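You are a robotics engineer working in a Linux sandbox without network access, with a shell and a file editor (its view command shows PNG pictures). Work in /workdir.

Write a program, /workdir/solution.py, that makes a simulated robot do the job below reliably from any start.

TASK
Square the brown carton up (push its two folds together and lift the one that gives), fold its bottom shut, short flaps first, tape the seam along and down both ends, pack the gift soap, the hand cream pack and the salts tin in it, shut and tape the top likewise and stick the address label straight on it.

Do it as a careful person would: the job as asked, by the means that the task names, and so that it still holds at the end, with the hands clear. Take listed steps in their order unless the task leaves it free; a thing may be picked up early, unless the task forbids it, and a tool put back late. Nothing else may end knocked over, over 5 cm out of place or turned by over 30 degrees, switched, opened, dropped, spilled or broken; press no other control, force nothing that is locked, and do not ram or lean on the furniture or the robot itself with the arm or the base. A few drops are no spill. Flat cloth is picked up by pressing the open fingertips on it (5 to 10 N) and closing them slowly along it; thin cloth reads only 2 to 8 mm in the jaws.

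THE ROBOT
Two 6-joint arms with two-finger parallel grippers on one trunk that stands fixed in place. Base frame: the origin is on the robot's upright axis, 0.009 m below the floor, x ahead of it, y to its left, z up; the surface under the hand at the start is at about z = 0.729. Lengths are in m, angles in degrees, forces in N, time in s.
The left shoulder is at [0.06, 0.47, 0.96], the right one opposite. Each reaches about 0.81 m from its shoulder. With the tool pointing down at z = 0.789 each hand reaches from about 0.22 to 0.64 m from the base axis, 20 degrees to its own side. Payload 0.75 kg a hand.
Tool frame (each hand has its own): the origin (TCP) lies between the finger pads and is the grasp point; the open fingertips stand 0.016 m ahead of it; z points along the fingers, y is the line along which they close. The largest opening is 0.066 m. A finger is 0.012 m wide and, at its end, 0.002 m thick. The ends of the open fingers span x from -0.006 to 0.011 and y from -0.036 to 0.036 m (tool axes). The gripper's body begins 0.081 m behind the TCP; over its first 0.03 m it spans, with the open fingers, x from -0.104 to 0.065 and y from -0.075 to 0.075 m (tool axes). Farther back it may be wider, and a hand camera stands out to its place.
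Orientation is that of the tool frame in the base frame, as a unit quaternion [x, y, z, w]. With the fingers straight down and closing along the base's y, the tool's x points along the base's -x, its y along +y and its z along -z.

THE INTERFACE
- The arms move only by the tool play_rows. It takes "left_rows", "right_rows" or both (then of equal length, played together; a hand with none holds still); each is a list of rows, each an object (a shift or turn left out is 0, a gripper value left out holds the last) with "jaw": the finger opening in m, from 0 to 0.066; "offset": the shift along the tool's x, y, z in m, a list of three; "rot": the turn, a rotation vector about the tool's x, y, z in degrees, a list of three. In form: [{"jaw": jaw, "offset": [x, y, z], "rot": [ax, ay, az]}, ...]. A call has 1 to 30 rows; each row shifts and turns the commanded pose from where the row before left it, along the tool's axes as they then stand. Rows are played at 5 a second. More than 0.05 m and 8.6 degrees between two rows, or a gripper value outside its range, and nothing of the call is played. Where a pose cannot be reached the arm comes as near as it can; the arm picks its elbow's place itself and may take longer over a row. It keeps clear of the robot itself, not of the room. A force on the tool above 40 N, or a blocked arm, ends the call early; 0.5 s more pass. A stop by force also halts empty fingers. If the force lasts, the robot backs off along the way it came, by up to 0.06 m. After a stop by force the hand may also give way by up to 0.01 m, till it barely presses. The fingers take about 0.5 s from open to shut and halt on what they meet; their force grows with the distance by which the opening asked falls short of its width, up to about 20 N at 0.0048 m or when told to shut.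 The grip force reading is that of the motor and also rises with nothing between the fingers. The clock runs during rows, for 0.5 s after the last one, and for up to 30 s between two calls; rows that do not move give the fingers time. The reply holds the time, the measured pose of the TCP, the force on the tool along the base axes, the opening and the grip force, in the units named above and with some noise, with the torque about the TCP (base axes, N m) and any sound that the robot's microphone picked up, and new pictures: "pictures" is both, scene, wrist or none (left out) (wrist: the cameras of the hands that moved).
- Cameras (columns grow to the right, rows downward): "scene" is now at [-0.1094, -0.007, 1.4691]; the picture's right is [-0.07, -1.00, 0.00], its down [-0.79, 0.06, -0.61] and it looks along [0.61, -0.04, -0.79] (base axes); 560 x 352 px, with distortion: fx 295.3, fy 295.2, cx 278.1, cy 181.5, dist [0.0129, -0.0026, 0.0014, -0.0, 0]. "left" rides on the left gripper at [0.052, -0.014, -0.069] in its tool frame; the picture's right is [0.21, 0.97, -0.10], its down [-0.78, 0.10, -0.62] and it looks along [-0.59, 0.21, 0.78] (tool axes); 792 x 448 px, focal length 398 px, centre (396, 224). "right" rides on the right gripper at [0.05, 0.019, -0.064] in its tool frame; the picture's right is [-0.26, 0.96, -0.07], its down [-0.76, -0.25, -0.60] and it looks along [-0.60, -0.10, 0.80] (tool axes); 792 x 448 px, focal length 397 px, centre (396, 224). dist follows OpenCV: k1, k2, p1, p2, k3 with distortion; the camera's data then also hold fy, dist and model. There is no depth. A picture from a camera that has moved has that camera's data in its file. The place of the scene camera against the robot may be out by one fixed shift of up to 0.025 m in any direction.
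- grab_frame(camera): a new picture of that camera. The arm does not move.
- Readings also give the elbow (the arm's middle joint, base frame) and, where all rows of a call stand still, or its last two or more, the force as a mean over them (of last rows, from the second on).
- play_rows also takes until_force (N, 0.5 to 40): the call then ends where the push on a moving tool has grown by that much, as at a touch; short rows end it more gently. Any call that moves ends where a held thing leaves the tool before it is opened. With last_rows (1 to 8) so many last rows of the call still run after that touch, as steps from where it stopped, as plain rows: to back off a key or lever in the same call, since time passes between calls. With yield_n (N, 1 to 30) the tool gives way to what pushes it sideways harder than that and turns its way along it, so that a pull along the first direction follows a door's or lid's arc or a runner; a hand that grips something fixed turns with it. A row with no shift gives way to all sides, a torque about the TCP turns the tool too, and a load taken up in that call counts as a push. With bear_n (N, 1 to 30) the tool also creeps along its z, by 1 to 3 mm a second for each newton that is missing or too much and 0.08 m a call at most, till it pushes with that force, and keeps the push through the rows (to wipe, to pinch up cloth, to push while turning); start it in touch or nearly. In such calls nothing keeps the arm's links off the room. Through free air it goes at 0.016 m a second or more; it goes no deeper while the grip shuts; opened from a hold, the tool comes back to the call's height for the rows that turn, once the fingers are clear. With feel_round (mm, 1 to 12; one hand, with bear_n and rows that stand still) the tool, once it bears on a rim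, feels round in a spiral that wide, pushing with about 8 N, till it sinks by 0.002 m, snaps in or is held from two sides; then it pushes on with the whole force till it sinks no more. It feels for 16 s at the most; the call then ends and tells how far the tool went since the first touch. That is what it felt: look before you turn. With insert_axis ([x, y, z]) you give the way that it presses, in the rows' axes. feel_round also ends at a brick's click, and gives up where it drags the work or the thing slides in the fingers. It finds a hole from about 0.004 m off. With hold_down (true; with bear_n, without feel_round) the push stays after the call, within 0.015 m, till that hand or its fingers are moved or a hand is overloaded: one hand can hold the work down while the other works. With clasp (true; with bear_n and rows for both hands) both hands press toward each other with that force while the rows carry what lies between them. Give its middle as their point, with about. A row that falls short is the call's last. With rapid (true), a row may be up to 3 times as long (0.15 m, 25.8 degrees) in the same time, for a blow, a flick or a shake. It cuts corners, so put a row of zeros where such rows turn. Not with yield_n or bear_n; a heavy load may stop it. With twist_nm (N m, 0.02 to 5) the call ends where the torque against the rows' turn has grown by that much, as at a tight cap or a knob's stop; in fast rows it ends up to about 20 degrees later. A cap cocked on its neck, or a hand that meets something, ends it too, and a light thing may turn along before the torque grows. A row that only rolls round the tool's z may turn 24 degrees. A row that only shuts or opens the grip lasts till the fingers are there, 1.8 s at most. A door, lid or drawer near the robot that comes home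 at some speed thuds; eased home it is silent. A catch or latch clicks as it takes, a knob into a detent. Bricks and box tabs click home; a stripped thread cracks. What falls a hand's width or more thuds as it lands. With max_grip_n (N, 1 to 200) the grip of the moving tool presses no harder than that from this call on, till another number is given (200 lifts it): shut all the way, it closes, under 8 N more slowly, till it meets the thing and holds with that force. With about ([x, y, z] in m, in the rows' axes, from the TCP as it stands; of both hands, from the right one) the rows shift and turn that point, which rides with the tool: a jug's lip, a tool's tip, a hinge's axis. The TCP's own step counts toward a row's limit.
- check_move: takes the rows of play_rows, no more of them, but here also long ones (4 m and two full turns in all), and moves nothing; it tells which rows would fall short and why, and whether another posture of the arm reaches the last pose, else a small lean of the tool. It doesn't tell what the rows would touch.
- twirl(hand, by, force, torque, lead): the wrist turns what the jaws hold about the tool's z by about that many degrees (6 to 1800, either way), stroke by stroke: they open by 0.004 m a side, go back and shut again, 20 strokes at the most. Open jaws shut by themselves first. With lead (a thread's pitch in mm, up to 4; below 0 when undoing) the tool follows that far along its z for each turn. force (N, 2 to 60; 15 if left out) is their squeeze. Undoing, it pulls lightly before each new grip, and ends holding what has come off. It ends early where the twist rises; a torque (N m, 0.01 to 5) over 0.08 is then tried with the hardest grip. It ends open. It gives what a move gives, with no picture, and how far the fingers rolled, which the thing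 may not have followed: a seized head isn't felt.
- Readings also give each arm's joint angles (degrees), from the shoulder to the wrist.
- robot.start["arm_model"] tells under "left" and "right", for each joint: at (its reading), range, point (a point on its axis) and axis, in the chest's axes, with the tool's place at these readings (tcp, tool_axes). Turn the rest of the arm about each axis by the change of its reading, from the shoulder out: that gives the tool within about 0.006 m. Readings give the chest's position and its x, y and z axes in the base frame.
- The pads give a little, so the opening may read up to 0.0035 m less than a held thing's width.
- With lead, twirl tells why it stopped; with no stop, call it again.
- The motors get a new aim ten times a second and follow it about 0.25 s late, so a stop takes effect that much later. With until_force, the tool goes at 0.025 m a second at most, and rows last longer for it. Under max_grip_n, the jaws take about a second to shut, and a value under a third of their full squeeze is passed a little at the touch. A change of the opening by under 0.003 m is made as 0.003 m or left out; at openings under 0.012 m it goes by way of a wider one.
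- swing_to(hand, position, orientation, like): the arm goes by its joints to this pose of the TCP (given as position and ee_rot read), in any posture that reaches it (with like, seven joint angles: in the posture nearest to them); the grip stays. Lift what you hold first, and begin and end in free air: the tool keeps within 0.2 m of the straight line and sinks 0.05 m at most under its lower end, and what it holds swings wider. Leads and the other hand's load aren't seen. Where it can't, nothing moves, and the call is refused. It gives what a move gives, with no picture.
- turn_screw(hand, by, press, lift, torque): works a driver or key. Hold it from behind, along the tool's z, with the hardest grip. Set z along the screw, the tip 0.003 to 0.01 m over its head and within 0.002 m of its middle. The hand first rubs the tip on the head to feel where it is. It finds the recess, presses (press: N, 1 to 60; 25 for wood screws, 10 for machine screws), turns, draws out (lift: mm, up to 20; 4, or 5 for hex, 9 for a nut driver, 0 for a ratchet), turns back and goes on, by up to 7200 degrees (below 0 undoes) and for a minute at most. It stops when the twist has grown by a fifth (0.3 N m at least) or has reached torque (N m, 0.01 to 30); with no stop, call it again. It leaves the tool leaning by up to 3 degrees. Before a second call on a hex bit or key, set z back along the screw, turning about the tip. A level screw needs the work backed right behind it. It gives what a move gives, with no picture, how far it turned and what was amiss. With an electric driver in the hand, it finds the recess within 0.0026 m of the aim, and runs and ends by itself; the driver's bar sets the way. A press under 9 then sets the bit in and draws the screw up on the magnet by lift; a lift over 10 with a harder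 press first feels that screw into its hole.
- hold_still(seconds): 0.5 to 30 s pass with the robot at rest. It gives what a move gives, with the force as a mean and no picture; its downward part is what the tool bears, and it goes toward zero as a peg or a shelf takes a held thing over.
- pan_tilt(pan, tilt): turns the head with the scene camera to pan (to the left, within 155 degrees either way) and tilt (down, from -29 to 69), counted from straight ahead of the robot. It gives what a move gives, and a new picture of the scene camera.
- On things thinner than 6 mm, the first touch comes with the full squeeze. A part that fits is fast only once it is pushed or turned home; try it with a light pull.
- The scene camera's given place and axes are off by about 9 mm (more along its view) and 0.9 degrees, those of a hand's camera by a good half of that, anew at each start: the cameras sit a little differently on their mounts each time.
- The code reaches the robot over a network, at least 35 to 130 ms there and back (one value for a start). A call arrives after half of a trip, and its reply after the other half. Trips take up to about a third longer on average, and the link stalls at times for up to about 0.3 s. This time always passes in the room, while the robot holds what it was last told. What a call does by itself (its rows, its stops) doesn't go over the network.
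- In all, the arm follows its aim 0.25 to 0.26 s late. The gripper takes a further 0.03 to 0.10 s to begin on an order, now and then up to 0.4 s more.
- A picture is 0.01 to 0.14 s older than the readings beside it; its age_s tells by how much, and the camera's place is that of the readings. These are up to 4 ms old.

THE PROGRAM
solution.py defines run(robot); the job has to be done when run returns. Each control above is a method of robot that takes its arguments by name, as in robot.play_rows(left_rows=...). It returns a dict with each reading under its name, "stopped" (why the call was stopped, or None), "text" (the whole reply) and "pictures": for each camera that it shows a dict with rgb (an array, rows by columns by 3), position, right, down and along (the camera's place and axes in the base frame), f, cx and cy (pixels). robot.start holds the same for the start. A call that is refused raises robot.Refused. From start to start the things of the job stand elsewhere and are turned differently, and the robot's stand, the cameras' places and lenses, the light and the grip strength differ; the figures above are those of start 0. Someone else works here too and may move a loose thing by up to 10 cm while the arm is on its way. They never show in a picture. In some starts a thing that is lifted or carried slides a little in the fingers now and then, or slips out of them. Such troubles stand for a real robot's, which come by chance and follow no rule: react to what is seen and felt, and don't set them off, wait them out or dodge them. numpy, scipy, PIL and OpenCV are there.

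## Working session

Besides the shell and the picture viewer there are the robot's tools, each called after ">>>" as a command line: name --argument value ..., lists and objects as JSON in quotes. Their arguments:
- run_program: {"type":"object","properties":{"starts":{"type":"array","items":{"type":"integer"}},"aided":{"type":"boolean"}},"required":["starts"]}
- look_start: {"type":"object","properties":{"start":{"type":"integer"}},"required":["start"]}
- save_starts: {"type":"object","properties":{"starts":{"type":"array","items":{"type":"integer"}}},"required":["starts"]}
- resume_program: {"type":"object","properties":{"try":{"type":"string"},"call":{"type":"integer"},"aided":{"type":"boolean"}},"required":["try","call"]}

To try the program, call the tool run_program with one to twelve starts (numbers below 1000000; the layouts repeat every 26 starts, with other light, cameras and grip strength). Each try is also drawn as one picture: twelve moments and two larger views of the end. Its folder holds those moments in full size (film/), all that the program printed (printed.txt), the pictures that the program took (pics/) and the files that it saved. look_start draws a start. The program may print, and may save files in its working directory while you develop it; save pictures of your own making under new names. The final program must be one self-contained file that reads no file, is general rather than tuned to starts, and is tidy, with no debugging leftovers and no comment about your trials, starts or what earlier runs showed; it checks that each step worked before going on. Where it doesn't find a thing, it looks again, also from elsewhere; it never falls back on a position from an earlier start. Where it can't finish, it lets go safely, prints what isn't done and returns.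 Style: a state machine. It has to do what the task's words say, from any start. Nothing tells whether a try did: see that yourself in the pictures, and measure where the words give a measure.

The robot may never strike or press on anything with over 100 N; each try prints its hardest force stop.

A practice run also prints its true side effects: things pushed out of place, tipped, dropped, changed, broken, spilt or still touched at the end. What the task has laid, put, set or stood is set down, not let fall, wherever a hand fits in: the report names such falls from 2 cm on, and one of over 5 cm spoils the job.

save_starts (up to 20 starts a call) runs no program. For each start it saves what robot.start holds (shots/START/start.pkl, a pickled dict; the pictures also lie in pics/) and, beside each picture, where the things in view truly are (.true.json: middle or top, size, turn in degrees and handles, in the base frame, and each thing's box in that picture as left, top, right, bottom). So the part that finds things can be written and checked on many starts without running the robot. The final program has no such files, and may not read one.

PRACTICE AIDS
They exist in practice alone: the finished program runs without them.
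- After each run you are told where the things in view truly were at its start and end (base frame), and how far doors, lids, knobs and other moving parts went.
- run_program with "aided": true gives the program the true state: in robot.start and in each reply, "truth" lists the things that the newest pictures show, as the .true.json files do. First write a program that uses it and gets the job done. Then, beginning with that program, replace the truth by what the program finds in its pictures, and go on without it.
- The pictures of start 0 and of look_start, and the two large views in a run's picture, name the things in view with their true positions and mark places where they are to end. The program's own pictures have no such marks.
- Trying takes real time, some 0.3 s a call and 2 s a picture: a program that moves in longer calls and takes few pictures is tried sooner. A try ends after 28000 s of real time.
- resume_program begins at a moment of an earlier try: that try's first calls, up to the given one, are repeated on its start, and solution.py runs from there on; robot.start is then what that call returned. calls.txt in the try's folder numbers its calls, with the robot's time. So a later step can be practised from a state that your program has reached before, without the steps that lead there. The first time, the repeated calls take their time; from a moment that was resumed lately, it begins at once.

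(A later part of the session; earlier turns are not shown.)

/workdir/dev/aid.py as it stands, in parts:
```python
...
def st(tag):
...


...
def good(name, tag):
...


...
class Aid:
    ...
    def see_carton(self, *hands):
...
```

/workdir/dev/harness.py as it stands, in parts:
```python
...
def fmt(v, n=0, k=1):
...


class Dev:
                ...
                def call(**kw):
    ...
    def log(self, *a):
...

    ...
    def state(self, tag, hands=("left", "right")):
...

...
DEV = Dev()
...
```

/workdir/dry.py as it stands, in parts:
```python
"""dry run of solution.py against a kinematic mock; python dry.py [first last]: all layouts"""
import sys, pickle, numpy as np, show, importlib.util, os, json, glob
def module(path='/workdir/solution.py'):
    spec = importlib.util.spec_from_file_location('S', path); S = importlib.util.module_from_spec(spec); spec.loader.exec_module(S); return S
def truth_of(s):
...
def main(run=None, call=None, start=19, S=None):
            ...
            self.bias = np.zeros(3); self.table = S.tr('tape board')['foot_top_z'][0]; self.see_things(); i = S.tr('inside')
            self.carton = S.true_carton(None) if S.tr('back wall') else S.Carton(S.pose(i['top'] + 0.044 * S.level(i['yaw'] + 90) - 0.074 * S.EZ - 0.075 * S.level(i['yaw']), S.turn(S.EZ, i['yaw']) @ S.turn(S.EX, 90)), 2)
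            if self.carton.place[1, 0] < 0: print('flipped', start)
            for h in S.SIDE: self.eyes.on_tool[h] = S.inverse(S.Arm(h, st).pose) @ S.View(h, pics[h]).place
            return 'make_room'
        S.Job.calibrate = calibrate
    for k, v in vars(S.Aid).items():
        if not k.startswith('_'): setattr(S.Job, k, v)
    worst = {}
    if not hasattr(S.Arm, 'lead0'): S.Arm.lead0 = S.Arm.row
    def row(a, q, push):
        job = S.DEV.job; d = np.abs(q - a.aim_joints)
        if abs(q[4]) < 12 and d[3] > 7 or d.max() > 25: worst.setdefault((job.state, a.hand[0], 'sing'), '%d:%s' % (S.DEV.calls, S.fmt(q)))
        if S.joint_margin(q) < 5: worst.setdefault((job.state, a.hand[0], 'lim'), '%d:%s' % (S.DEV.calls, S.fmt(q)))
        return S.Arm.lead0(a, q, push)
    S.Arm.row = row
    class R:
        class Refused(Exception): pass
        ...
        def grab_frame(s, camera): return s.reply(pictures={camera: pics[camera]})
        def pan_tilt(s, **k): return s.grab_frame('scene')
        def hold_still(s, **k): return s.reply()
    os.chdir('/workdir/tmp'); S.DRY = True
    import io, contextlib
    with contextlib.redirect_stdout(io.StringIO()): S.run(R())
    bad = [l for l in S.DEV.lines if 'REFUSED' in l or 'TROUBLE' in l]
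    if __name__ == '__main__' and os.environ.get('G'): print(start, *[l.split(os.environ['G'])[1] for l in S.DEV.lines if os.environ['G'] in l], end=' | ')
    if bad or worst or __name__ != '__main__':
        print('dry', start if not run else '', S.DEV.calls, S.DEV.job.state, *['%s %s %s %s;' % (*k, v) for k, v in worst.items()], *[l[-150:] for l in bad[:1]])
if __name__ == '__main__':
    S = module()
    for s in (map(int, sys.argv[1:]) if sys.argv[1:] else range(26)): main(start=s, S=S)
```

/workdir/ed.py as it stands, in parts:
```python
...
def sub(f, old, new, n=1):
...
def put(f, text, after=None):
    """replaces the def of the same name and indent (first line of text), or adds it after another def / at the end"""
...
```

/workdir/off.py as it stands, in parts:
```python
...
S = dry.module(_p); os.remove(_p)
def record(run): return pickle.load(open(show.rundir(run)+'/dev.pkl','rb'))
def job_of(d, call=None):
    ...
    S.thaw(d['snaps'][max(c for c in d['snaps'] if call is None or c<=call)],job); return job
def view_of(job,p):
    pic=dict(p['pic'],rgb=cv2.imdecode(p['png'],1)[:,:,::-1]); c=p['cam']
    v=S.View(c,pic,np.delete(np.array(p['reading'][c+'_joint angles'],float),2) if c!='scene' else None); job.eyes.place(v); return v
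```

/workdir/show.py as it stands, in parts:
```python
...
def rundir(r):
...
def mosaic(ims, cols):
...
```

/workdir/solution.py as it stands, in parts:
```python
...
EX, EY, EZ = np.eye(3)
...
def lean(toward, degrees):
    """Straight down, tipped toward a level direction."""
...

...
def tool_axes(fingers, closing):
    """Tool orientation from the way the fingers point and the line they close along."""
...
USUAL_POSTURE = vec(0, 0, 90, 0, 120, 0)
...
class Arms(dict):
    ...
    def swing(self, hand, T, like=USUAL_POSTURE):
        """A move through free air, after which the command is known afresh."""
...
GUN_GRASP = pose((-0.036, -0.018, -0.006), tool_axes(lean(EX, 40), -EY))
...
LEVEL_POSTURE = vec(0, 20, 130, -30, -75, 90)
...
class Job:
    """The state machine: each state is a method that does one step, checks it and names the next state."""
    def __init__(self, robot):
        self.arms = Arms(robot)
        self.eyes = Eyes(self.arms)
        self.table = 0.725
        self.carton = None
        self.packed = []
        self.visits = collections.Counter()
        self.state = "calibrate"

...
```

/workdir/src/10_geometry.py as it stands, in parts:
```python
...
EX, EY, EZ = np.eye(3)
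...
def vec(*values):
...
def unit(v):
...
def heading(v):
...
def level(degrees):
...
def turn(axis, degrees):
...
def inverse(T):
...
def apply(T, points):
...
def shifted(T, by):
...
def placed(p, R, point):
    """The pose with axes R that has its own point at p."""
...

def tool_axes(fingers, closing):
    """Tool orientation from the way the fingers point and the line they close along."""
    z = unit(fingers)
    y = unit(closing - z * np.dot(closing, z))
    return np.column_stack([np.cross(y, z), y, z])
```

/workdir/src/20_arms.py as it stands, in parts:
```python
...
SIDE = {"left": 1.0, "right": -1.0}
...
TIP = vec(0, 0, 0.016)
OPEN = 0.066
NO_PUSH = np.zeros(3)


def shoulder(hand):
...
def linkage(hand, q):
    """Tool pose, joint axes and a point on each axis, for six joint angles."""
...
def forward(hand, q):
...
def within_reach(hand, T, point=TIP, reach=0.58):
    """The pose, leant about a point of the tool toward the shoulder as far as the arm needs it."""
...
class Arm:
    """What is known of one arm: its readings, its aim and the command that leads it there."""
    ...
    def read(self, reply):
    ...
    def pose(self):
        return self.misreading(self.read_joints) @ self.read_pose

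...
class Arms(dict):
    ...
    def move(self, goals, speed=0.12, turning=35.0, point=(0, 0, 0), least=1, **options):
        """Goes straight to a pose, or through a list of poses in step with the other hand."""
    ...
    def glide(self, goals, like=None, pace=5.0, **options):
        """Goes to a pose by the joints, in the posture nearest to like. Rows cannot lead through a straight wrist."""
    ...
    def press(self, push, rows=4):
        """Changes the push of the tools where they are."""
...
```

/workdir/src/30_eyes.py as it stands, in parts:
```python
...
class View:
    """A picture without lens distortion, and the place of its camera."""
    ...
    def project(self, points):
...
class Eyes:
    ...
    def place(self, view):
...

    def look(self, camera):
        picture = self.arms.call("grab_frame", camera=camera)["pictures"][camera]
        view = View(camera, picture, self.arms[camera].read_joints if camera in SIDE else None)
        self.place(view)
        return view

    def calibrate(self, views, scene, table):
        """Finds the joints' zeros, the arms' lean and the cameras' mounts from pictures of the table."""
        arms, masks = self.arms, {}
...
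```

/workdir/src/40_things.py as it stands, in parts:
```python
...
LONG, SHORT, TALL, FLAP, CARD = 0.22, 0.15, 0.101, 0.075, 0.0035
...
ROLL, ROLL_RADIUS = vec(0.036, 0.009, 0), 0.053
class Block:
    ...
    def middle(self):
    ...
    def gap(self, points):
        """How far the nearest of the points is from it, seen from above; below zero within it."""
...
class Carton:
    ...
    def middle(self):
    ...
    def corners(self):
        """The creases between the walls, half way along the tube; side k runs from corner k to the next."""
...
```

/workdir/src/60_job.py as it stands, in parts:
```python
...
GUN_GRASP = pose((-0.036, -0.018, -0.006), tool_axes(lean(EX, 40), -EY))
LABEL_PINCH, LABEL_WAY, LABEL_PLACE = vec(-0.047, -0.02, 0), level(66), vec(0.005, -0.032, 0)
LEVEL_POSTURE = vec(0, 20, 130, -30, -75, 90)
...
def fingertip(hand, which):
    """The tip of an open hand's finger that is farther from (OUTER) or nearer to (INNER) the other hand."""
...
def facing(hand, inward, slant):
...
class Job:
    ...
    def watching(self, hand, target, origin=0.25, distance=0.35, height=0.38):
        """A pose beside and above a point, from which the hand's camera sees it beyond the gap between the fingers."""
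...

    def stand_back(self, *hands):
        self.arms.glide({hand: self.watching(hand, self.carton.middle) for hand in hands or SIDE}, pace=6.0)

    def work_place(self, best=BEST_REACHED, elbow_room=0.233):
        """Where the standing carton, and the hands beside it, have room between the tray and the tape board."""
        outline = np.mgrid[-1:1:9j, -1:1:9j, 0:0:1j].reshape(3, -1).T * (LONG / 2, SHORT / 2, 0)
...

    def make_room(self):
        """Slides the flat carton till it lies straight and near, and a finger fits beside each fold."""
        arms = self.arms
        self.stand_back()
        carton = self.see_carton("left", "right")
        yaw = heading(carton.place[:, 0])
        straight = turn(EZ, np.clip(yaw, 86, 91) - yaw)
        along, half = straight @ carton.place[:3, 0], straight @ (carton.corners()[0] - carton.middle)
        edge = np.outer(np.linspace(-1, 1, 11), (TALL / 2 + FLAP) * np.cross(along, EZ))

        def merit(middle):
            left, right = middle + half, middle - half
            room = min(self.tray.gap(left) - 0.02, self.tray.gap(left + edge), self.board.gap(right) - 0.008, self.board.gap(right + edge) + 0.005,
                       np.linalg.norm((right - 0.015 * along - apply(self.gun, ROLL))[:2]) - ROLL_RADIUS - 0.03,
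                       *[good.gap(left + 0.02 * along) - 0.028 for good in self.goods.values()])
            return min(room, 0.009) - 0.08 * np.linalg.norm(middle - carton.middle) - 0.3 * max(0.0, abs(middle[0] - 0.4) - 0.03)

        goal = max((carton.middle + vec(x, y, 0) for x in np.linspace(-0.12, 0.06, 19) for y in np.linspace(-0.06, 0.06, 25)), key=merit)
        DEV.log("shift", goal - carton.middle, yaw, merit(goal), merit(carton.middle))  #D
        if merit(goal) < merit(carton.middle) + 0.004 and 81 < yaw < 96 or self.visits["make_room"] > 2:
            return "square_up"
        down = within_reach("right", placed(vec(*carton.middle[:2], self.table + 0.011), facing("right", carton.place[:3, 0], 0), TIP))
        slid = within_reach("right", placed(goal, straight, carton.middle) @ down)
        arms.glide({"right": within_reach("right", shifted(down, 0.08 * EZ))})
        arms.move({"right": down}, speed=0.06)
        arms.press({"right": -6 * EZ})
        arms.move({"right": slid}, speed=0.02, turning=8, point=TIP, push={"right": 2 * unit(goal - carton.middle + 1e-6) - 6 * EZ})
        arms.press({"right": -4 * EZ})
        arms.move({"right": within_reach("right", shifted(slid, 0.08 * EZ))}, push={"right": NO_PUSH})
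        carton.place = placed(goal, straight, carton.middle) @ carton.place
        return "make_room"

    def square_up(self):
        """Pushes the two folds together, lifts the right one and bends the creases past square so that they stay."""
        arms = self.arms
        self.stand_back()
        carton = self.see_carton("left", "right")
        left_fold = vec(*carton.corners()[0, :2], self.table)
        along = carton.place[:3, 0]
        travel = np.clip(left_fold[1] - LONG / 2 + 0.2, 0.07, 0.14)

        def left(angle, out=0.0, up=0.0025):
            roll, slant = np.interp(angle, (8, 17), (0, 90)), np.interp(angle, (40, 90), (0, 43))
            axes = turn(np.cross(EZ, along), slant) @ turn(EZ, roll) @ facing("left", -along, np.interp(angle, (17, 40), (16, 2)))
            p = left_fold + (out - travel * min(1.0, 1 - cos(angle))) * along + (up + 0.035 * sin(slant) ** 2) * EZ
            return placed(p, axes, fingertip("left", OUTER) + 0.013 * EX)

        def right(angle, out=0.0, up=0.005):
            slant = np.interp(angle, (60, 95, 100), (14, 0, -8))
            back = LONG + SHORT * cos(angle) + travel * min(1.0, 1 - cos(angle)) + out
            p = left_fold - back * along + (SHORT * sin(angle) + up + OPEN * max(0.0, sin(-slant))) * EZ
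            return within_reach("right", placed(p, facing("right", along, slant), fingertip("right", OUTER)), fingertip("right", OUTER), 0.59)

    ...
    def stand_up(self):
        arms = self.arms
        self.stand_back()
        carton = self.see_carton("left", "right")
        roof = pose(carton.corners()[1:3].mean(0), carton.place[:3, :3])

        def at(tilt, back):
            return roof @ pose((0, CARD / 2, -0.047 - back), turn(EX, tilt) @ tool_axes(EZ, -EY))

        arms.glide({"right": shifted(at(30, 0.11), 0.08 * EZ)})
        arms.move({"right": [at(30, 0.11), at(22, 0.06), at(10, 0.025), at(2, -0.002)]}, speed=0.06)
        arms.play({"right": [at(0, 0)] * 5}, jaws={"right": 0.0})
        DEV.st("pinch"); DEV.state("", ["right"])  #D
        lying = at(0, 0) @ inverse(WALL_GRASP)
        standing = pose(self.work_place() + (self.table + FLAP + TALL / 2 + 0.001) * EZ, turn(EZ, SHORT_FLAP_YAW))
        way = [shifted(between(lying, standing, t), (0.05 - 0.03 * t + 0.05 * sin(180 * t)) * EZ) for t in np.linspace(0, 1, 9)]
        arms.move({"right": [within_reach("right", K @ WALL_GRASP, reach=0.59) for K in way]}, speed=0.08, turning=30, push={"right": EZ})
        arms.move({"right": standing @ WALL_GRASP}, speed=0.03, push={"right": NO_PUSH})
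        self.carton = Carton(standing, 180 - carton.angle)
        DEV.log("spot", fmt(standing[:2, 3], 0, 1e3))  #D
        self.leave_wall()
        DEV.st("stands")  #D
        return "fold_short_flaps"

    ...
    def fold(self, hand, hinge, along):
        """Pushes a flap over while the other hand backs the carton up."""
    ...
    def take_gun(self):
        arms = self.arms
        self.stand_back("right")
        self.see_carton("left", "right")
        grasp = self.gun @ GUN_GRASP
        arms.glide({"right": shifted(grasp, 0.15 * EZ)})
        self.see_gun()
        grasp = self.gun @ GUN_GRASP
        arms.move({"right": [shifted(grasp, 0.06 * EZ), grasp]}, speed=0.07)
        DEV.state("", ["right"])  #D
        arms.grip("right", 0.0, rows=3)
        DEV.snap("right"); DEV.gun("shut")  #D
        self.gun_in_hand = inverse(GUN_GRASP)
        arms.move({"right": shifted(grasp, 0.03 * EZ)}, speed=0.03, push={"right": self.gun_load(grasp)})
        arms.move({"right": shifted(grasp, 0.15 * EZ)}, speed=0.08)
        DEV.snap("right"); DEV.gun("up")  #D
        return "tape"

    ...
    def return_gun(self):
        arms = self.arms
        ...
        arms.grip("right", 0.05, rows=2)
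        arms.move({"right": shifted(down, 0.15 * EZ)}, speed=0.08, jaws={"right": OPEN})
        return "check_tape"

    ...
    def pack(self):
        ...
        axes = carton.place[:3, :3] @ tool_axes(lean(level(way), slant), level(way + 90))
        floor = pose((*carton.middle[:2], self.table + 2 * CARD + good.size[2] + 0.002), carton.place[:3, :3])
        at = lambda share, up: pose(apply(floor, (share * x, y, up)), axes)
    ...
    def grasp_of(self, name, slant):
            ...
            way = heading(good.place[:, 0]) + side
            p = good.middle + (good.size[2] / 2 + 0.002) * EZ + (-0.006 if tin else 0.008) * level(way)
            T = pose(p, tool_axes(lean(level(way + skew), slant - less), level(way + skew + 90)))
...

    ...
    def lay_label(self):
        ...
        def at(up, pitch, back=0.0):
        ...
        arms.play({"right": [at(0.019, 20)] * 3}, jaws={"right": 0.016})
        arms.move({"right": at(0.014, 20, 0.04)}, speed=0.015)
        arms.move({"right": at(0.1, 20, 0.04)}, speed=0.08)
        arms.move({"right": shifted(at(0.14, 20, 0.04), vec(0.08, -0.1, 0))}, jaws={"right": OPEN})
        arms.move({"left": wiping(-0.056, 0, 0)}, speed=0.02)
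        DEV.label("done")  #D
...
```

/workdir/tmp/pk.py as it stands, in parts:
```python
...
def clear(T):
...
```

View /workdir/tmp/a.png

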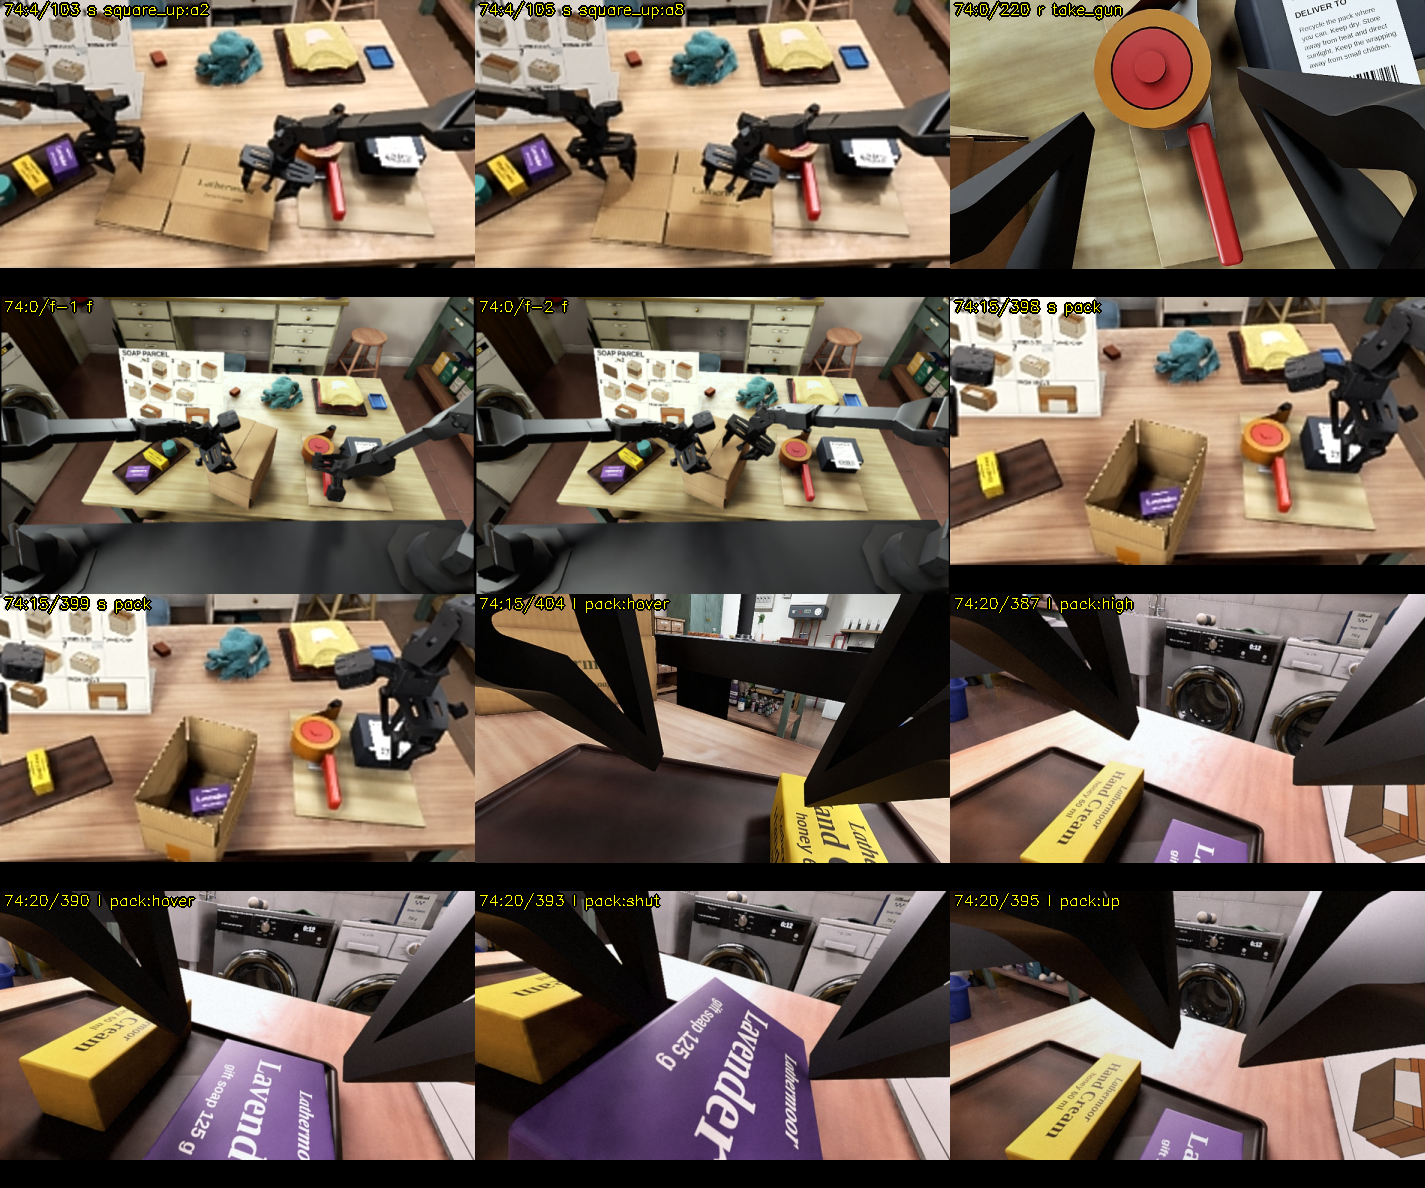

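```bash
cd /workdir && cat > tmp/sq.py <<'E'
from off import *
import re,sys
for run in sys.argv[1:]:
    d=record(run); L=open(show.rundir(run)+'/log.txt').read()
    for m in re.finditer(r'\[(\d+)\] a2 ',L):
        c=int(m.group(1)); out=[]
        for k in (c-3,c-2,c-1,c+1,c+3):
            job=job_of(d,k); o=[]
            for h in S.SIDE:
                T=job.arms[h].pose; f=S.fingertip(h,1); z=S.apply(T,[f-0.006*S.EX,f+0.011*S.EX])[:,2]-job.table
                o.append(S.fmt(z,1,1e3))
            out.append('/'.join(o))
        T=job_of(d,c-2).arms['right'].pose
        print(run,'lean %.0f'%np.degrees(np.arccos(-T[2,2])),' | '.join(out),re.findall(r'a8 .* (a\d+)',L[m.start():])[0],'bias',S.fmt(getattr(job,'bias',[0,0,0])[2],1,1e3))
E
./py tmp/sq.py 74:0 74:3 74:4 74:7 74:11 74:15 74:17 74:20 61:1 61:2 61:3 61:4
```

```text
74:0 lean 14 2.1,2.2/8.1,8.3 | 1.9,1.9/9.2,9.2 | 1.7,1.8/9.2,9.3 | 1.6,1.6/19.9,20.1 | 1.6,1.5/45.1,45.2 a6 bias 1.1
74:3 lean 14 2.0,2.0/6.4,6.5 | 2.1,2.1/9.9,10.0 | 2.2,2.2/10.6,10.6 | 2.3,2.3/21.7,21.8 | 2.4,2.4/46.4,46.5 a6 bias 0.0
74:4 lean 14 2.5,2.6/12.2,12.1 | 1.3,1.5/12.1,12.1 | 1.2,1.4/12.8,12.8 | 3.7,3.9/35.2,35.1 | 1.6,2.0/55.4,55.3 a2 bias 1.3
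74:7 lean 14 1.7,1.7/10.4,10.3 | 2.8,2.8/10.2,10.2 | 2.7,2.8/10.5,10.6 | 2.5,2.5/22.0,22.1 | 2.5,2.3/47.6,47.7 a6 bias -3.0
74:11 lean 14 2.2,2.2/10.1,10.1 | 2.1,2.1/10.4,10.4 | 2.0,2.0/10.6,10.7 | 2.0,1.9/21.1,21.1 | 1.3,1.3/45.8,45.9 a6 bias 0.5
74:15 lean 14 1.4,1.6/10.8,10.9 | 3.0,3.1/10.0,10.1 | 2.5,2.5/10.1,10.2 | 2.6,2.6/19.4,19.6 | 1.9,1.9/46.8,46.9 a6 bias 3.1
74:17 lean 14 2.6,2.7/8.8,8.9 | 2.8,2.9/9.0,9.1 | 2.7,2.8/9.7,9.7 | 2.8,2.9/20.2,20.3 | 2.8,2.7/47.0,47.0 a6 bias -0.5
74:20 lean 14 2.8,2.9/10.3,10.4 | 3.6,3.6/10.7,10.7 | 3.6,3.6/10.5,10.7 | 3.7,3.6/20.1,20.4 | 4.2,4.2/44.0,44.4 a6 bias 1.0
61:1 lean 14 2.2,2.2/9.3,9.3 | 2.0,2.0/9.6,9.7 | 2.4,2.4/9.6,9.7 | 2.7,2.8/20.6,20.9 | 2.7,2.7/47.3,47.4 a6 bias 1.5
61:2 lean 14 1.4,1.4/10.8,10.7 | 1.4,1.5/10.3,10.3 | 1.3,1.3/10.9,10.9 | 1.9,2.0/21.0,21.1 | 1.2,1.0/46.7,46.7 a6 bias 0.6
61:3 lean 14 1.9,1.8/8.2,8.2 | 4.1,3.9/7.3,7.5 | 4.7,4.5/7.8,8.0 | 4.8,4.7/15.8,16.1 | 4.5,4.6/40.9,41.3 a5 bias -0.7
61:4 lean 14 2.6,2.4/10.3,10.3 | 3.4,3.4/9.1,9.2 | 3.6,3.5/9.7,9.8 | 3.5,3.4/18.2,18.4 | 2.3,2.3/43.0,43.1 a5 bias 0.9
```

```bash
cd /workdir && ./py - <<'E'
from ed import *
put(10,'''
def box(xs, ys, zs):
    return np.array(list(itertools.product(xs, ys, zs)), float)
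''',after='tool_axes')
put(20,'''
    def parts(self):
        """The fingers, the gripper's body and the links, each as the corners of a convex body."""
        T = self.pose
        finger = np.vstack([box((-0.007, 0.012), (0, 0.003), [0.017]), box((-0.03, 0.032), (0.002, 0.031), [-0.047]), box((-0.036, 0.036), (-0.004, 0.04), [-0.068])])
        parts = [(finger + self.opening / 2 * EY) * (1, side, 1) for side in (-1, 1)]
        parts += [box((-0.022, 0.022), (-0.076, 0.076), (-0.068, -0.098)), box((-0.114, 0.02), (-0.024, 0.024), (-0.096, -0.14)), box((0.02, 0.08), (-0.04, 0.04), (-0.06, -0.11))]
        joints = [apply(T, -0.1 * EZ), *apply(self.base, linkage(self.hand, self.joints)[2][[3, 2, 1]])]
        return [apply(T, part) for part in parts] + [np.vstack([a + LINK_END, b + LINK_END]) for a, b in zip(joints, joints[1:])]
''',after='misreading')
sub(20,"NO_PUSH = np.zeros(3)\n","NO_PUSH = np.zeros(3)\nLINK_END = np.vstack([box(*[(-0.025, 0.025)] * 3), 0.043 * np.eye(3), -0.043 * np.eye(3)])\n")
put(30,'''
    def cover(self, bodies):
        """Which pixels show one of the convex bodies."""
        mask = np.zeros(self.rgb.shape[:2], np.uint8)
        for body in bodies:
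            if apply(inverse(self.place), body)[:, 2].max() > 0.02:
                cv2.fillConvexPoly(mask, cv2.convexHull(np.round(self.project(body)).astype(np.int32)), 1)
        return mask
''',after='project')
put(30,'''
    def look(self, camera):
        picture = self.arms.call("grab_frame", camera=camera)["pictures"][camera]
        view = View(camera, picture, self.arms[camera].read_joints if camera in SIDE else None)
        self.place(view)
        view.hidden = view.cover([part for hand, arm in self.arms.items() for part in arm.parts()[:2 if hand == camera else None]])
        return view
''')
s=open('off.py').read()
s=s[:s.index('def view_of')]+'''def view_of(job,p):
    pic=dict(p['pic'],rgb=cv2.imdecode(p['png'],1)[:,:,::-1])
    for a in job.arms.values(): a.read(p['reading'])
    job.arms.call=lambda *a,**k: dict(pictures={p['cam']:pic})
    v=job.eyes.look(p['cam']); del job.arms.call; return v
def pic(d,call): return min(d['pics'],key=lambda p:abs(p['call']-call))
def dump(ims,cols=3,w=475):
    ims=[cv2.resize(i,None,fx=w/i.shape[1],fy=w/i.shape[1],interpolation=cv2.INTER_AREA if w<i.shape[1] else cv2.INTER_CUBIC) for i in ims]
    cv2.imwrite('/workdir/tmp/a.png',show.mosaic([i[:,:,::-1] if i.ndim==3 else np.dstack([i]*3) for i in ims],cols))
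'''
open('off.py','w').write(s)
E
tail -c 50 src/10_geometry.py | od -c | tail -3; ./py - <<'E'
from off import *
ims=[]
for r,cs in (('74:7',(69,70,71)),('74:20',(390,393,105)),('73',(568,549,559))):
    d=record(r)
    for c in cs:
        job=job_of(d,c); v=view_of(job,pic(d,c)); im=v.rgb.copy(); im[cv2.morphologyEx(v.hidden,cv2.MORPH_GRADIENT,np.ones((2,2) if v.camera=='scene' else (3,3)))>0]=(0,255,0); ims.append(im)
dump(ims)
E
```

```text
0000040   s   ,       z   s   )   )   ,       f   l   o   a   t   )  \n
0000060  \n  \n
0000062
```

View /workdir/tmp/a.png

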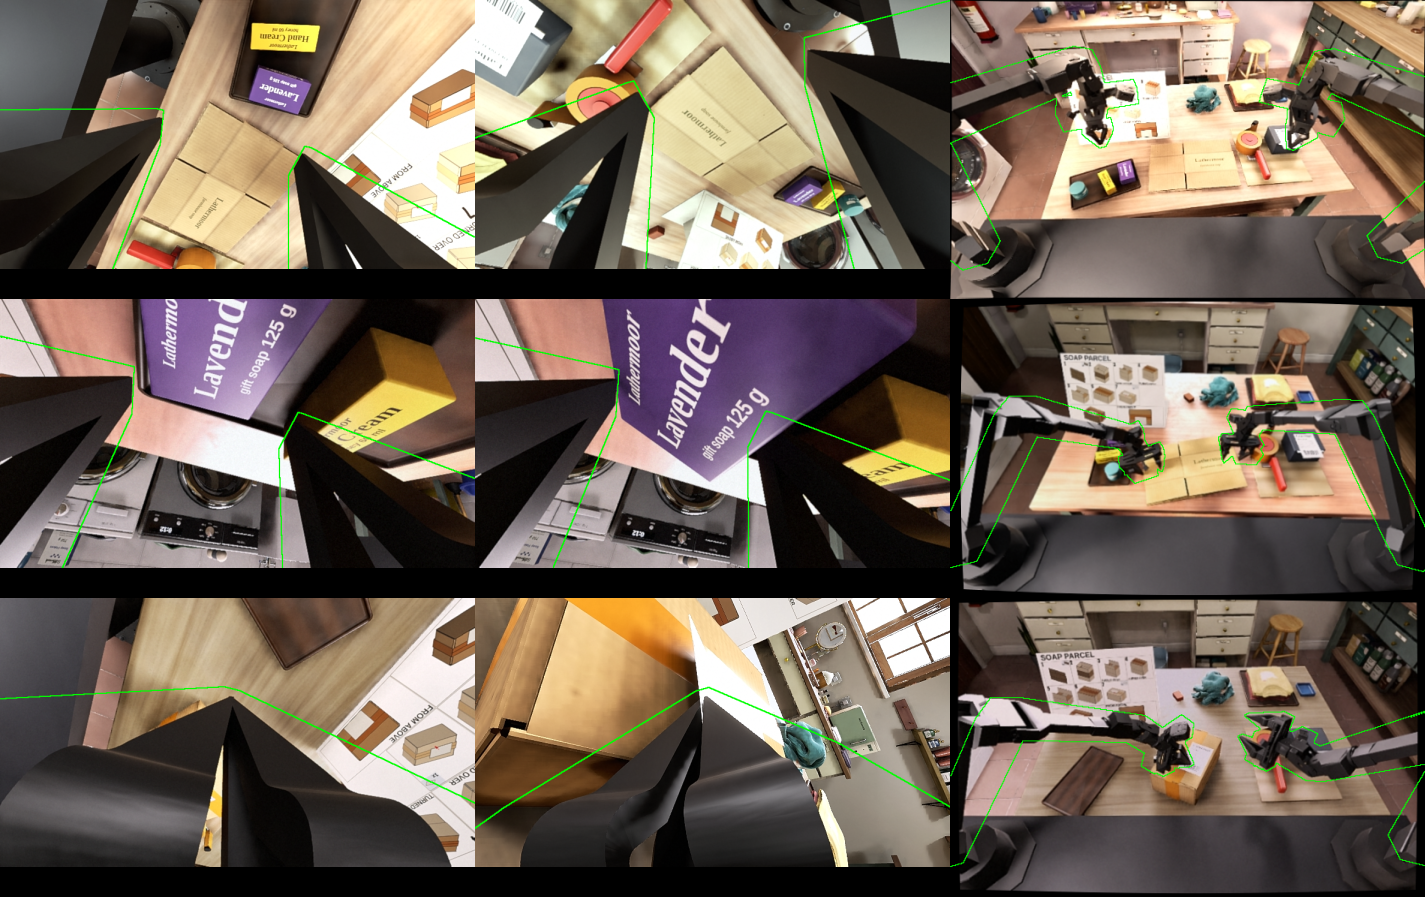

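```bash
cd /workdir && ./py - <<'E'
from ed import *
sub(20,"""        finger = np.vstack([box((-0.007, 0.012), (0, 0.003), [0.017]), box((-0.03, 0.032), (0.002, 0.031), [-0.047]), box((-0.036, 0.036), (-0.004, 0.04), [-0.068])])
        parts = [(finger + self.opening""","""        parts = [(FINGER + self.opening""")
sub(20,"""(1, side, 1) for side in (-1, 1)]
        parts += [box((-0.022, 0.022), (-0.076, 0.076), (-0.068, -0.098)), box((-0.114, 0.02), (-0.024, 0.024), (-0.096, -0.14)), box((0.02, 0.08), (-0.04, 0.04), (-0.06, -0.11))]
""","""(1, side, 1) for side in (-1, 1)] + GRIPPER
""")
sub(20,"LINK_END =","""FINGER = np.vstack([box((-0.007, 0.012), (0, 0.003), [0.017]), box((-0.03, 0.036), [0], [-0.068]), box((-0.014, 0.034), [0.04], [-0.068])])
GRIPPER = [box((-0.022, 0.022), (-0.076, 0.076), (-0.068, -0.098)), box((-0.114, 0.02), (-0.024, 0.024), (-0.096, -0.14)),
           box((0.02, 0.08), (-0.04, 0.04), (-0.06, -0.11))]
LINK_END =""")
E
cat > clear.py <<'E'
import numpy as np, itertools
def dense(P):
    i,j=np.triu_indices(len(P),1); t=np.linspace(0,1,7)[:,None,None]; return (P[i]*t+P[j]*(1-t)).reshape(-1,3)
def platform(a):
    out=[]
    for P in a.parts()[:-1]:
        b=dense(P)[:,[0,2]]-(0.18,0.833); out.append((np.linalg.norm(np.maximum(b,0),axis=1)+np.minimum(b.max(1),0)).min())
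    return np.array(out)
E
./py - <<'E'
from off import *
from clear import *
for r in ('71','72','73','74:3','74:4','74:7','74:11','74:15','74:17','74:20'):
    d=record(r); job=job_of(d); best={}
    for x in d['rec']:
        for h,a in job.arms.items():
            if h+'_position' in x['reply']:
                a.read(x['reply']); c=platform(a)
                if c.min()<best.get((x['state'],h),[1])[0]: best[x['state'],h]=(c.min(),c.argmin())
    print(r,'end',S.fmt(platform(job.arms['right']),0,1e3),'|',*['%s %s %d(%d)'%(k[0],k[1][0],v[0]*1e3,v[1]) for k,v in best.items() if v[0]<0.03])
E
```

```text
71 end -2,-1,79,107,60,79,178 | lay_label r -2(0)
72 end 5,95,-11,24,18,11,20 | lay_label r -10(2)
73 end 244,210,278,317,270,292,375 | lay_label r -9(5)
74:3 end 26,68,2,20,10,3,10 | stand_up r 5(5) take_gun r 23(3) tape r 28(2) return_gun r 18(3) lay_label r -5(5)
74:4 end 106,4,-1,53,31,40,85 | stand_up r 0(2)
74:7 end 235,204,277,313,266,288,371 | stand_up r 0(5) lay_label r -17(5)
74:11 end 94,2,-1,58,29,38,78 | stand_up r -1(2)
74:15 end 26,70,3,23,13,6,11 | stand_up r 10(5) lay_label r 0(5)
74:17 end 94,-1,-4,55,26,36,71 | stand_up r -3(2)
74:20 end 233,200,271,308,261,284,367 | stand_up r 5(5) tape r 29(2) lay_label r -16(5)
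```

```bash
cd /workdir && ./py - <<'E'
from ed import *
sub('dry.py',"        return S.Arm.lead0(a, q, push)\n","""        b = copy.copy(a); b.read_joints = q - a.zero; b.read_pose = S.forward(a.hand, b.read_joints); b.opening = a.jaw
        for k, P in enumerate(b.parts()[:-1]):
            P = clear.dense(P)
            for name, (inv, half) in boxes.items():
                if (name, job.state) in (('gun', 'take_gun'), ('gun', 'return_gun'), ('gun', 'tape')) or name == 'table' and k < 2: continue
                e = np.abs(S.apply(inv, P)) - half; c = e.max(1).min() + 0.018 * (k > 4)
                if c < (0.008 if name == 'platform' else 0.0) and c < near.get((job.state, a.hand[0], name), [1])[0]: near[job.state, a.hand[0], name] = c, k, S.DEV.calls
        return S.Arm.lead0(a, q, push)
""")
sub('dry.py',"    worst = {}\n","""    worst = {}; near = {}; t0 = truth_of(start); g = t0['red tape gun']; G = S.pose(g['centre'], S.turn(S.EZ, g['yaw'])); z0 = t0['order tray']['foot_top_z'][0]
    boxes = dict(platform=(S.pose((0, 0, 0.433)), (0.18, 1, 0.4)))
    if not run:
        boxes.update(table=(S.pose((0.75, 0, z0 - 0.02)), (0.5, 1, 0.02)), gun=(G @ S.pose((0.036, 0.009, 0)), (0.045, 0.045, 0.029)), feeder=(G @ S.pose((0.035, -0.145, 0)), (0.06, 0.059, 0.046)))
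        if 'carton leaflet' in t0:
            l = t0['carton leaflet']; boxes['leaflet'] = (S.pose(l['centre'], S.turn(S.EZ, l['yaw'] + 90) @ S.turn(S.EY, 25)) @ S.pose((-0.025, 0, 0)), (0.01, 0.21, 0.15))
    boxes = {k: (S.inverse(T), np.array(h)) for k, (T, h) in boxes.items()}
""")
sub('dry.py',"    if bad or worst or","    worst.update({k: '%d(%d)@%d' % (v[0] * 1e3, v[1], v[2]) for k, v in near.items()})\n    if bad or worst or")
sub('dry.py',"json, glob\n","json, glob, copy, clear\n")
sub('dry.py',"""    S = module()
    for s in (map(int, sys.argv[1:]) if sys.argv[1:] else range(26)): main(start=s, S=S)""","""    import multiprocessing
    S = module()
    def one(s): main(start=s, S=S); sys.stdout.flush()
    multiprocessing.Pool(2).map(one, list(map(int, sys.argv[1:])) or range(26), 1)""")
sub('clear.py','0,1,7','0,1,5')
put(60,'''
    def make_room(self):
        """Slides the flat carton till it lies straight and near, and a finger fits beside each fold."""
        arms = self.arms
        self.stand_back()
        carton = self.see_carton("left", "right")
        yaw = heading(carton.place[:, 0])
        straight = turn(EZ, np.clip(yaw, 88, 91) - yaw)
        along, half = straight @ carton.place[:3, 0], straight @ (carton.corners()[0] - carton.middle)
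        edge = np.outer(np.linspace(-1, 1, 11), (TALL / 2 + FLAP) * np.cross(along, EZ))

        def merit(middle):
            left, right = middle + half, middle - half
            room = min(self.tray.gap(left) - 0.02, self.tray.gap(left + edge), self.board.gap(right) - 0.008, self.board.gap(right + edge) + 0.005,
                       np.linalg.norm((right - 0.015 * along - apply(self.gun, ROLL))[:2]) - ROLL_RADIUS - 0.03,
                       *[good.gap(left + 0.02 * along) - 0.028 for good in self.goods.values()])
            return min(room, 0.009) - 0.08 * np.linalg.norm(middle - carton.middle) - 0.4 * max(0.0, abs(middle[0] - 0.42) - 0.012)

        goal = max((carton.middle + vec(x, y, 0) for x in np.linspace(-0.1, 0.1, 21) for y in np.linspace(-0.06, 0.06, 25)), key=merit)
        DEV.log("shift", fmt(goal - carton.middle, 0, 1e3), "%.0f" % yaw)  #D
        if merit(goal) < merit(carton.middle) + 0.004 and 85 < yaw < 96 or self.visits["make_room"] > 3:
            return "square_up"
        tips = {hand: vec(*carton.middle[:2], self.table + 0.011) + SIDE[hand] * 0.115 * level(yaw) for hand in SIDE}
        down = {hand: placed(tips[hand], facing(hand, -SIDE[hand] * level(yaw), 8), TIP) for hand in SIDE}
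        slid = {hand: placed(goal, straight, carton.middle) @ down[hand] for hand in SIDE}
        arms.glide({hand: within_reach(hand, shifted(down[hand], 0.08 * EZ)) for hand in SIDE}, jaws=dict.fromkeys(SIDE, 0.0))
        arms.move({hand: within_reach(hand, down[hand], reach=0.59) for hand in SIDE}, speed=0.06)
        arms.press(dict.fromkeys(SIDE, -4 * EZ))
        arms.move(slid, speed=0.02, turning=8, point=TIP, push={hand: 1.5 * unit((slid[hand] - down[hand])[:3, 3] + 1e-6) - 4 * EZ for hand in SIDE})
        DEV.st("slid"); DEV.state("")  #D
        arms.press(dict.fromkeys(SIDE, -3 * EZ))
        arms.move({hand: within_reach(hand, shifted(slid[hand], 0.08 * EZ)) for hand in SIDE}, push=dict.fromkeys(SIDE, NO_PUSH))
        carton.place = placed(goal, straight, carton.middle) @ carton.place
        return "make_room"
''')
put(60,'''
    def stand_back(self, *hands):
        hands = hands or SIDE
        self.arms.glide({hand: self.watching(hand, self.carton.middle) for hand in hands}, pace=6.0, jaws=dict.fromkeys(hands, OPEN))
''')
sub(60,"        along = carton.place[:3, 0]\n        travel","        along = level(heading(carton.place[:, 0]))\n        travel")
sub(60,"def right(angle, out=0.0, up=0.005):","def right(angle, out=0.0, up=0.004):")
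sub(60,'''        arms.glide({"right": shifted(at(30, 0.11), 0.08 * EZ)})
''','''        arms.glide({"right": shifted(at(30, 0.11), 0.08 * EZ)}, jaws={"right": 0.05})
''')
sub(60,'''        arms.move({"right": [shifted(grasp, 0.06 * EZ), grasp]}, speed=0.07)
''','''        arms.move({"right": [grasp @ pose((0.02, 0, -0.06)), grasp]}, speed=0.07, jaws={"right": 0.052})
''')
sub(60,'''        arms.move({"right": shifted(down, 0.15 * EZ)}, speed=0.08, jaws={"right": OPEN})
''','''        arms.move({"right": [down @ pose((0.02, 0, -0.06)), shifted(down, 0.15 * EZ)]}, speed=0.08)
''')
sub(60,'''        arms.move({"right": at(0.014, 20, 0.04)}, speed=0.015)
        arms.move({"right": at(0.1, 20, 0.04)}, speed=0.08)
        arms.move({"right": shifted(at(0.14, 20, 0.04), vec(0.08, -0.1, 0))}, jaws={"right": OPEN})
''','''        arms.move({"right": shifted(at(0.014, 20), -0.04 * EY)}, speed=0.015)
        arms.move({"right": [shifted(at(0.014, 20), away) for away in ((0.02, -0.08, 0.05), (0.06, -0.14, 0.13))]}, speed=0.08)
''')
sub(60,"level(66), vec(0.005, -0.032, 0)","level(66), vec(0.01, -0.033, 0)")
sub(60,"p = good.middle + (good.size[2] / 2 + 0.002) * EZ","p = good.middle + (good.size[2] / 2 - 0.004) * EZ")
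sub(60,"self.table + 2 * CARD + good.size[2] + 0.002)","self.table + 2 * CARD + good.size[2] - 0.002)")
E
./mk.py aid && time ./py dry.py | cut -c1-230 | head -30
```

```text
dry 1 577 None stand_up r platform 4(2)@46; turn_over l table -2(4)@237;
dry 0 588 None square_up r gun -3(0)@22; turn_over l table -2(4)@248;
dry 2 590 None turn_over l table -2(4)@246;
dry 3 586 None take_gun r platform 4(3)@143; return_gun r platform 5(3)@220; turn_over l table -2(4)@248;
dry 4 590 None stand_up r platform 2(2)@57; turn_over l table -2(4)@247; fold_short_flaps r gun 0(0)@364; lay_label r platform 7(4)@532;
dry 5 592 None stand_up r platform -1(2)@57; turn_over l table -2(4)@247; pack l platform -3(4)@267; lay_label r platform 4(4)@534;
dry 6 589 None stand_up r platform 6(2)@57; turn_over l table -2(4)@246;
dry 7 586 None stand_up r platform 6(2)@57; turn_over l table -2(4)@247; lay_label r platform 7(4)@528;
dry 8 584 None stand_up r platform 5(2)@57; turn_over l table -2(4)@247;
dry 9 586 None stand_up r platform 5(2)@57; turn_over l table -2(4)@247; lay_label r platform 6(4)@528;
dry 10 586 None turn_over l table -2(4)@247;
dry 11 585 None pack l lim 314:8,20,112,3,60,-170; stand_up r platform 2(2)@57; turn_over l table -2(4)@246; lay_label r platform 7(4)@527;
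dry 12 589 None stand_up r platform 3(2)@57; turn_over l table -2(4)@246; lay_label r platform 4(4)@531;
dry 13 588 None square_up r gun 0(0)@22; take_gun r platform 3(3)@142; return_gun r platform 0(3)@219; turn_over l table -2(4)@247; take_label r platform 0(4)@513;
dry 14 586 None turn_over l table -2(4)@247;
dry 15 586 None pack l lim 289:2,35,100,7,75,-170; turn_over l table -2(4)@247;
dry 16 588 None stand_up r platform 4(2)@57; take_gun r platform -11(3)@142; return_gun r platform -8(3)@219; turn_over l table -2(4)@247;
dry 17 589 None stand_up r platform 1(2)@57; turn_over l table -2(4)@247; lay_label r platform 7(4)@531;
dry 18 588 None turn_over l table -2(4)@247;
dry 19 587 None turn_over l table -2(4)@247;
dry 20 591 None stand_up r platform 3(2)@57; turn_over l table -2(4)@247; lay_label r platform 3(4)@533;
dry 21 589 None turn_over l table -2(4)@247;
dry 22 586 None stand_up r platform 2(2)@57; turn_over l table -2(4)@247; lay_label r platform 3(4)@528;
dry 23 592 None stand_up r platform 4(2)@57; take_gun r platform -33(3)@142; return_gun r platform -35(3)@219; turn_over l table -2(4)@246; take_label r platform -31(4)@519; lay_label r platform 4(4)@534;
dry 24 586 None make_room l lim 7:40,66,39,8,70,24; stand_up r platform 7(2)@57; turn_over l table -2(4)@248;
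dry 25 577 None stand_up r platform 6(2)@46; turn_over l table -2(4)@236;
real	2m13.330s
user	4m23.339s
sys	0m0.189s
```

```bash
cd /workdir && cat > dev/x.py <<'E'
def x(self):
    arms = self.arms; a = arms["right"]
    def probe(tag, T, way, drop):
        arms.swing("right", T, LEVEL_POSTURE if "lab" in tag else USUAL_POSTURE)
        for dz in drop:
            R = a.command[:3, :3].T
            rows = [dict(offset=list(R @ vec(0, 0, dz)))] + [dict(offset=list(R @ way))] * 29
            r = arms.robot.check_move(right_rows=rows)
            DEV.log(tag, fmt(a.command[:3, 3] + dz * EZ, 0, 1e3), r["text"][:260].replace("\n", " "))
    probe("gun", pose((0.44, -0.30, 0.92), GUN_GRASP[:3, :3]), -0.005 * EX, (-0.1, -0.13, -0.15, -0.165, -0.18))
    probe("lab", pose((0.36, -0.35, 0.92), tool_axes(lean(level(80), 72), EZ)), -0.005 * EX, (-0.1, -0.12))
    probe("rail", pose((0.42, -0.10, 0.95), tool_axes(EX, EZ)), -0.005 * EX, (-0.06, -0.08))
Job.x = x
E
./mk.py -f x aid x && sed -i 's/self.state = "calibrate"/self.state = "x"/' solution.py
```

```text
(no output)
```

>>> run_program --starts '[23]' --aided true

```text
start 23: the program ran to its end; ended at 12 s after 12 calls; force stops 0; side effects: none; picture: runs/075_start23/film.png
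truly, at the start (base frame, m): brown carton middle [0.406, 0.01, 0.716], turned -101.0 degrees; gift soap middle [0.476, 0.282, 0.736], turned 121.0 degrees; brown carton inside top [0.362, 0.019, 0.793], turned -101.0 degrees; hand cream pack middle [0.399, 0.272, 0.737], turned -55.0 degrees; salts tin middle [0.318, 0.258, 0.74], turned -94.0 degrees; address label middle [0.353, -0.46, 0.798], turned -99.0 degrees; brown carton back bottom flap middle [0.29, -0.12, 0.725], turned to 0.0 degrees (shut 90.0, open 0.0); brown carton back wall middle [0.377, -0.137, 0.725], turned to 178.0 degrees (shut 90.0, open 0.0); brown carton back top flap middle [0.465, -0.154, 0.725], turned to 0.0 degrees (shut 90.0, open 0.0); red tape gun middle [0.368, -0.315, 0.751], turned -9.0 degrees; brown carton front bottom flap middle [0.319, 0.027, 0.716], turned to 0.0 degrees (shut 90.0, open 0.0); brown carton left bottom flap middle [0.33, 0.061, 0.723], turned to 0.0 degrees (shut 90.0, open 0.0); brown carton left wall middle [0.413, 0.045, 0.723], turned to 2.0 degrees (shut 90.0, open 0.0); brown carton front top flap middle [0.493, -0.007, 0.716], turned to 0.0 degrees (shut 90.0, open 0.0); order tray middle [0.401, 0.272, 0.72], turned 83.0 degrees; brown carton left top flap middle [0.496, 0.029, 0.723], turned to 0.0 degrees (shut 90.0, open 0.0)
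truly, at the end (base frame, m): brown carton middle [0.406, 0.01, 0.716], turned -101.0 degrees; gift soap middle [0.476, 0.282, 0.736], turned 121.0 degrees; brown carton inside top [0.362, 0.019, 0.793], turned -101.0 degrees; hand cream pack middle [0.399, 0.272, 0.737], turned -55.0 degrees; salts tin middle [0.318, 0.258, 0.74], turned -94.0 degrees; address label middle [0.353, -0.46, 0.798], turned -99.0 degrees; brown carton back top flap middle [0.465, -0.154, 0.725], turned to 0.0 degrees (shut 90.0, open 0.0); brown carton back wall middle [0.377, -0.137, 0.725], turned to 178.0 degrees (shut 90.0, open 0.0); brown carton front top flap middle [0.493, -0.007, 0.716], turned to 0.0 degrees (shut 90.0, open 0.0); brown carton back bottom flap middle [0.29, -0.12, 0.725], turned to 0.0 degrees (shut 90.0, open 0.0); brown carton left top flap middle [0.496, 0.029, 0.723], turned to 0.0 degrees (shut 90.0, open 0.0); brown carton left wall middle [0.413, 0.045, 0.723], turned to 2.0 degrees (shut 90.0, open 0.0); red tape gun middle [0.368, -0.315, 0.751], turned -9.0 degrees; brown carton front bottom flap middle [0.319, 0.027, 0.716], turned to 0.0 degrees (shut 90.0, open 0.0); brown carton left bottom flap middle [0.33, 0.061, 0.723], turned to 0.0 degrees (shut 90.0, open 0.0); order tray middle [0.401, 0.272, 0.72], turned 83.0 degrees
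truly, parts that move: brown carton back bottom flap turns from 90 (shut) to 0 (open) degrees: 0 at the start, 0 to 0 on the way, 0 at the end; brown carton back wall turns from 90 (shut) to 0 (open) degrees: 178 at the start, 178 to 178 on the way, 178 at the end; brown carton back top flap turns from 90 (shut) to 0 (open) degrees: 0 at the start, 0 to 0 on the way, 0 at the end; brown carton front bottom flap turns from 90 (shut) to 0 (open) degrees: 0 at the start, 0 to 0 on the way, 0 at the end; brown carton left bottom flap turns from 90 (shut) to 0 (open) degrees: 0 at the start, 0 to 0 on the way, 0 at the end; brown carton left wall turns from 90 (shut) to 0 (open) degrees: 2 at the start, 2 to 2 on the way, 2 at the end; brown carton front top flap turns from 90 (shut) to 0 (open) degrees: 0 at the start, 0 to 0 on the way, 0 at the end; brown carton left top flap turns from 90 (shut) to 0 (open) degrees: 0 at the start, 0 to 0 on the way, 0 at the end
```

```bash
cd /workdir && ./lg l 300
```

```text
0 == x t=0
2 gun 442,-299,830 right hand would fall short: row 25, 26, 27, 28, 29, 30 (row 25: the arm would meet the robot's body; short by 0.003 m and 0.0 degrees; no clear posture reaches the last pose from here; it does with the tool turned by [-8.0, 11.0, -7.0] degrees about the base 
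3 gun 442,-299,800 right hand would fall short: row 22, 23, 24, 25, 26, 27, 28, 29, 30 (row 22: the arm would meet the robot's body; short by 0.005 m and 0.0 degrees; no clear posture reaches the last pose from here; it does with the tool turned by [0.0, 15.0, 0.0] degrees about
4 gun 442,-299,780 right hand would fall short: row 22, 23, 24, 25, 26, 27, 28, 29, 30 (row 22: the arm would meet the robot's body; short by 0.005 m and 0.0 degrees; no clear posture reaches the last pose from here; it does with the tool turned by [0.0, 30.0, 0.0] degrees about
5 gun 442,-299,765 right hand would fall short: row 22, 23, 24, 25, 26, 27, 28, 29, 30 (row 22: the arm would meet the robot's body; short by 0.005 m and 0.0 degrees; no clear posture reaches the last pose from here; it does with the tool turned by [0.0, 30.0, 0.0] degrees about
6 gun 442,-299,750 right hand would fall short: row 23, 24, 25, 26, 27, 28, 29, 30 (row 23: the arm would meet the robot's body; short by 0.006 m and 0.0 degrees; no clear posture reaches the last pose from here)
8 lab 359,-350,822 right hand would fall short: row 26, 27, 28, 29, 30 (row 26: the arm would meet the robot's body; short by 0.005 m and 0.0 degrees; no clear posture reaches the last pose from here; it does with the tool turned by [-20.0, 10.0, 20.0] degrees about the base axe
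9 lab 359,-350,802 right hand would fall short: row 24, 25, 26, 27, 28, 29, 30 (row 24: the arm would meet the robot's body; short by 0.004 m and 0.0 degrees; no clear posture reaches the last pose from here; it does with the tool turned by [-20.0, 10.0, 20.0] degrees about the 
11 rail 420,-97,900 every row is in reach
12 rail 420,-97,880 every row is in reach
```

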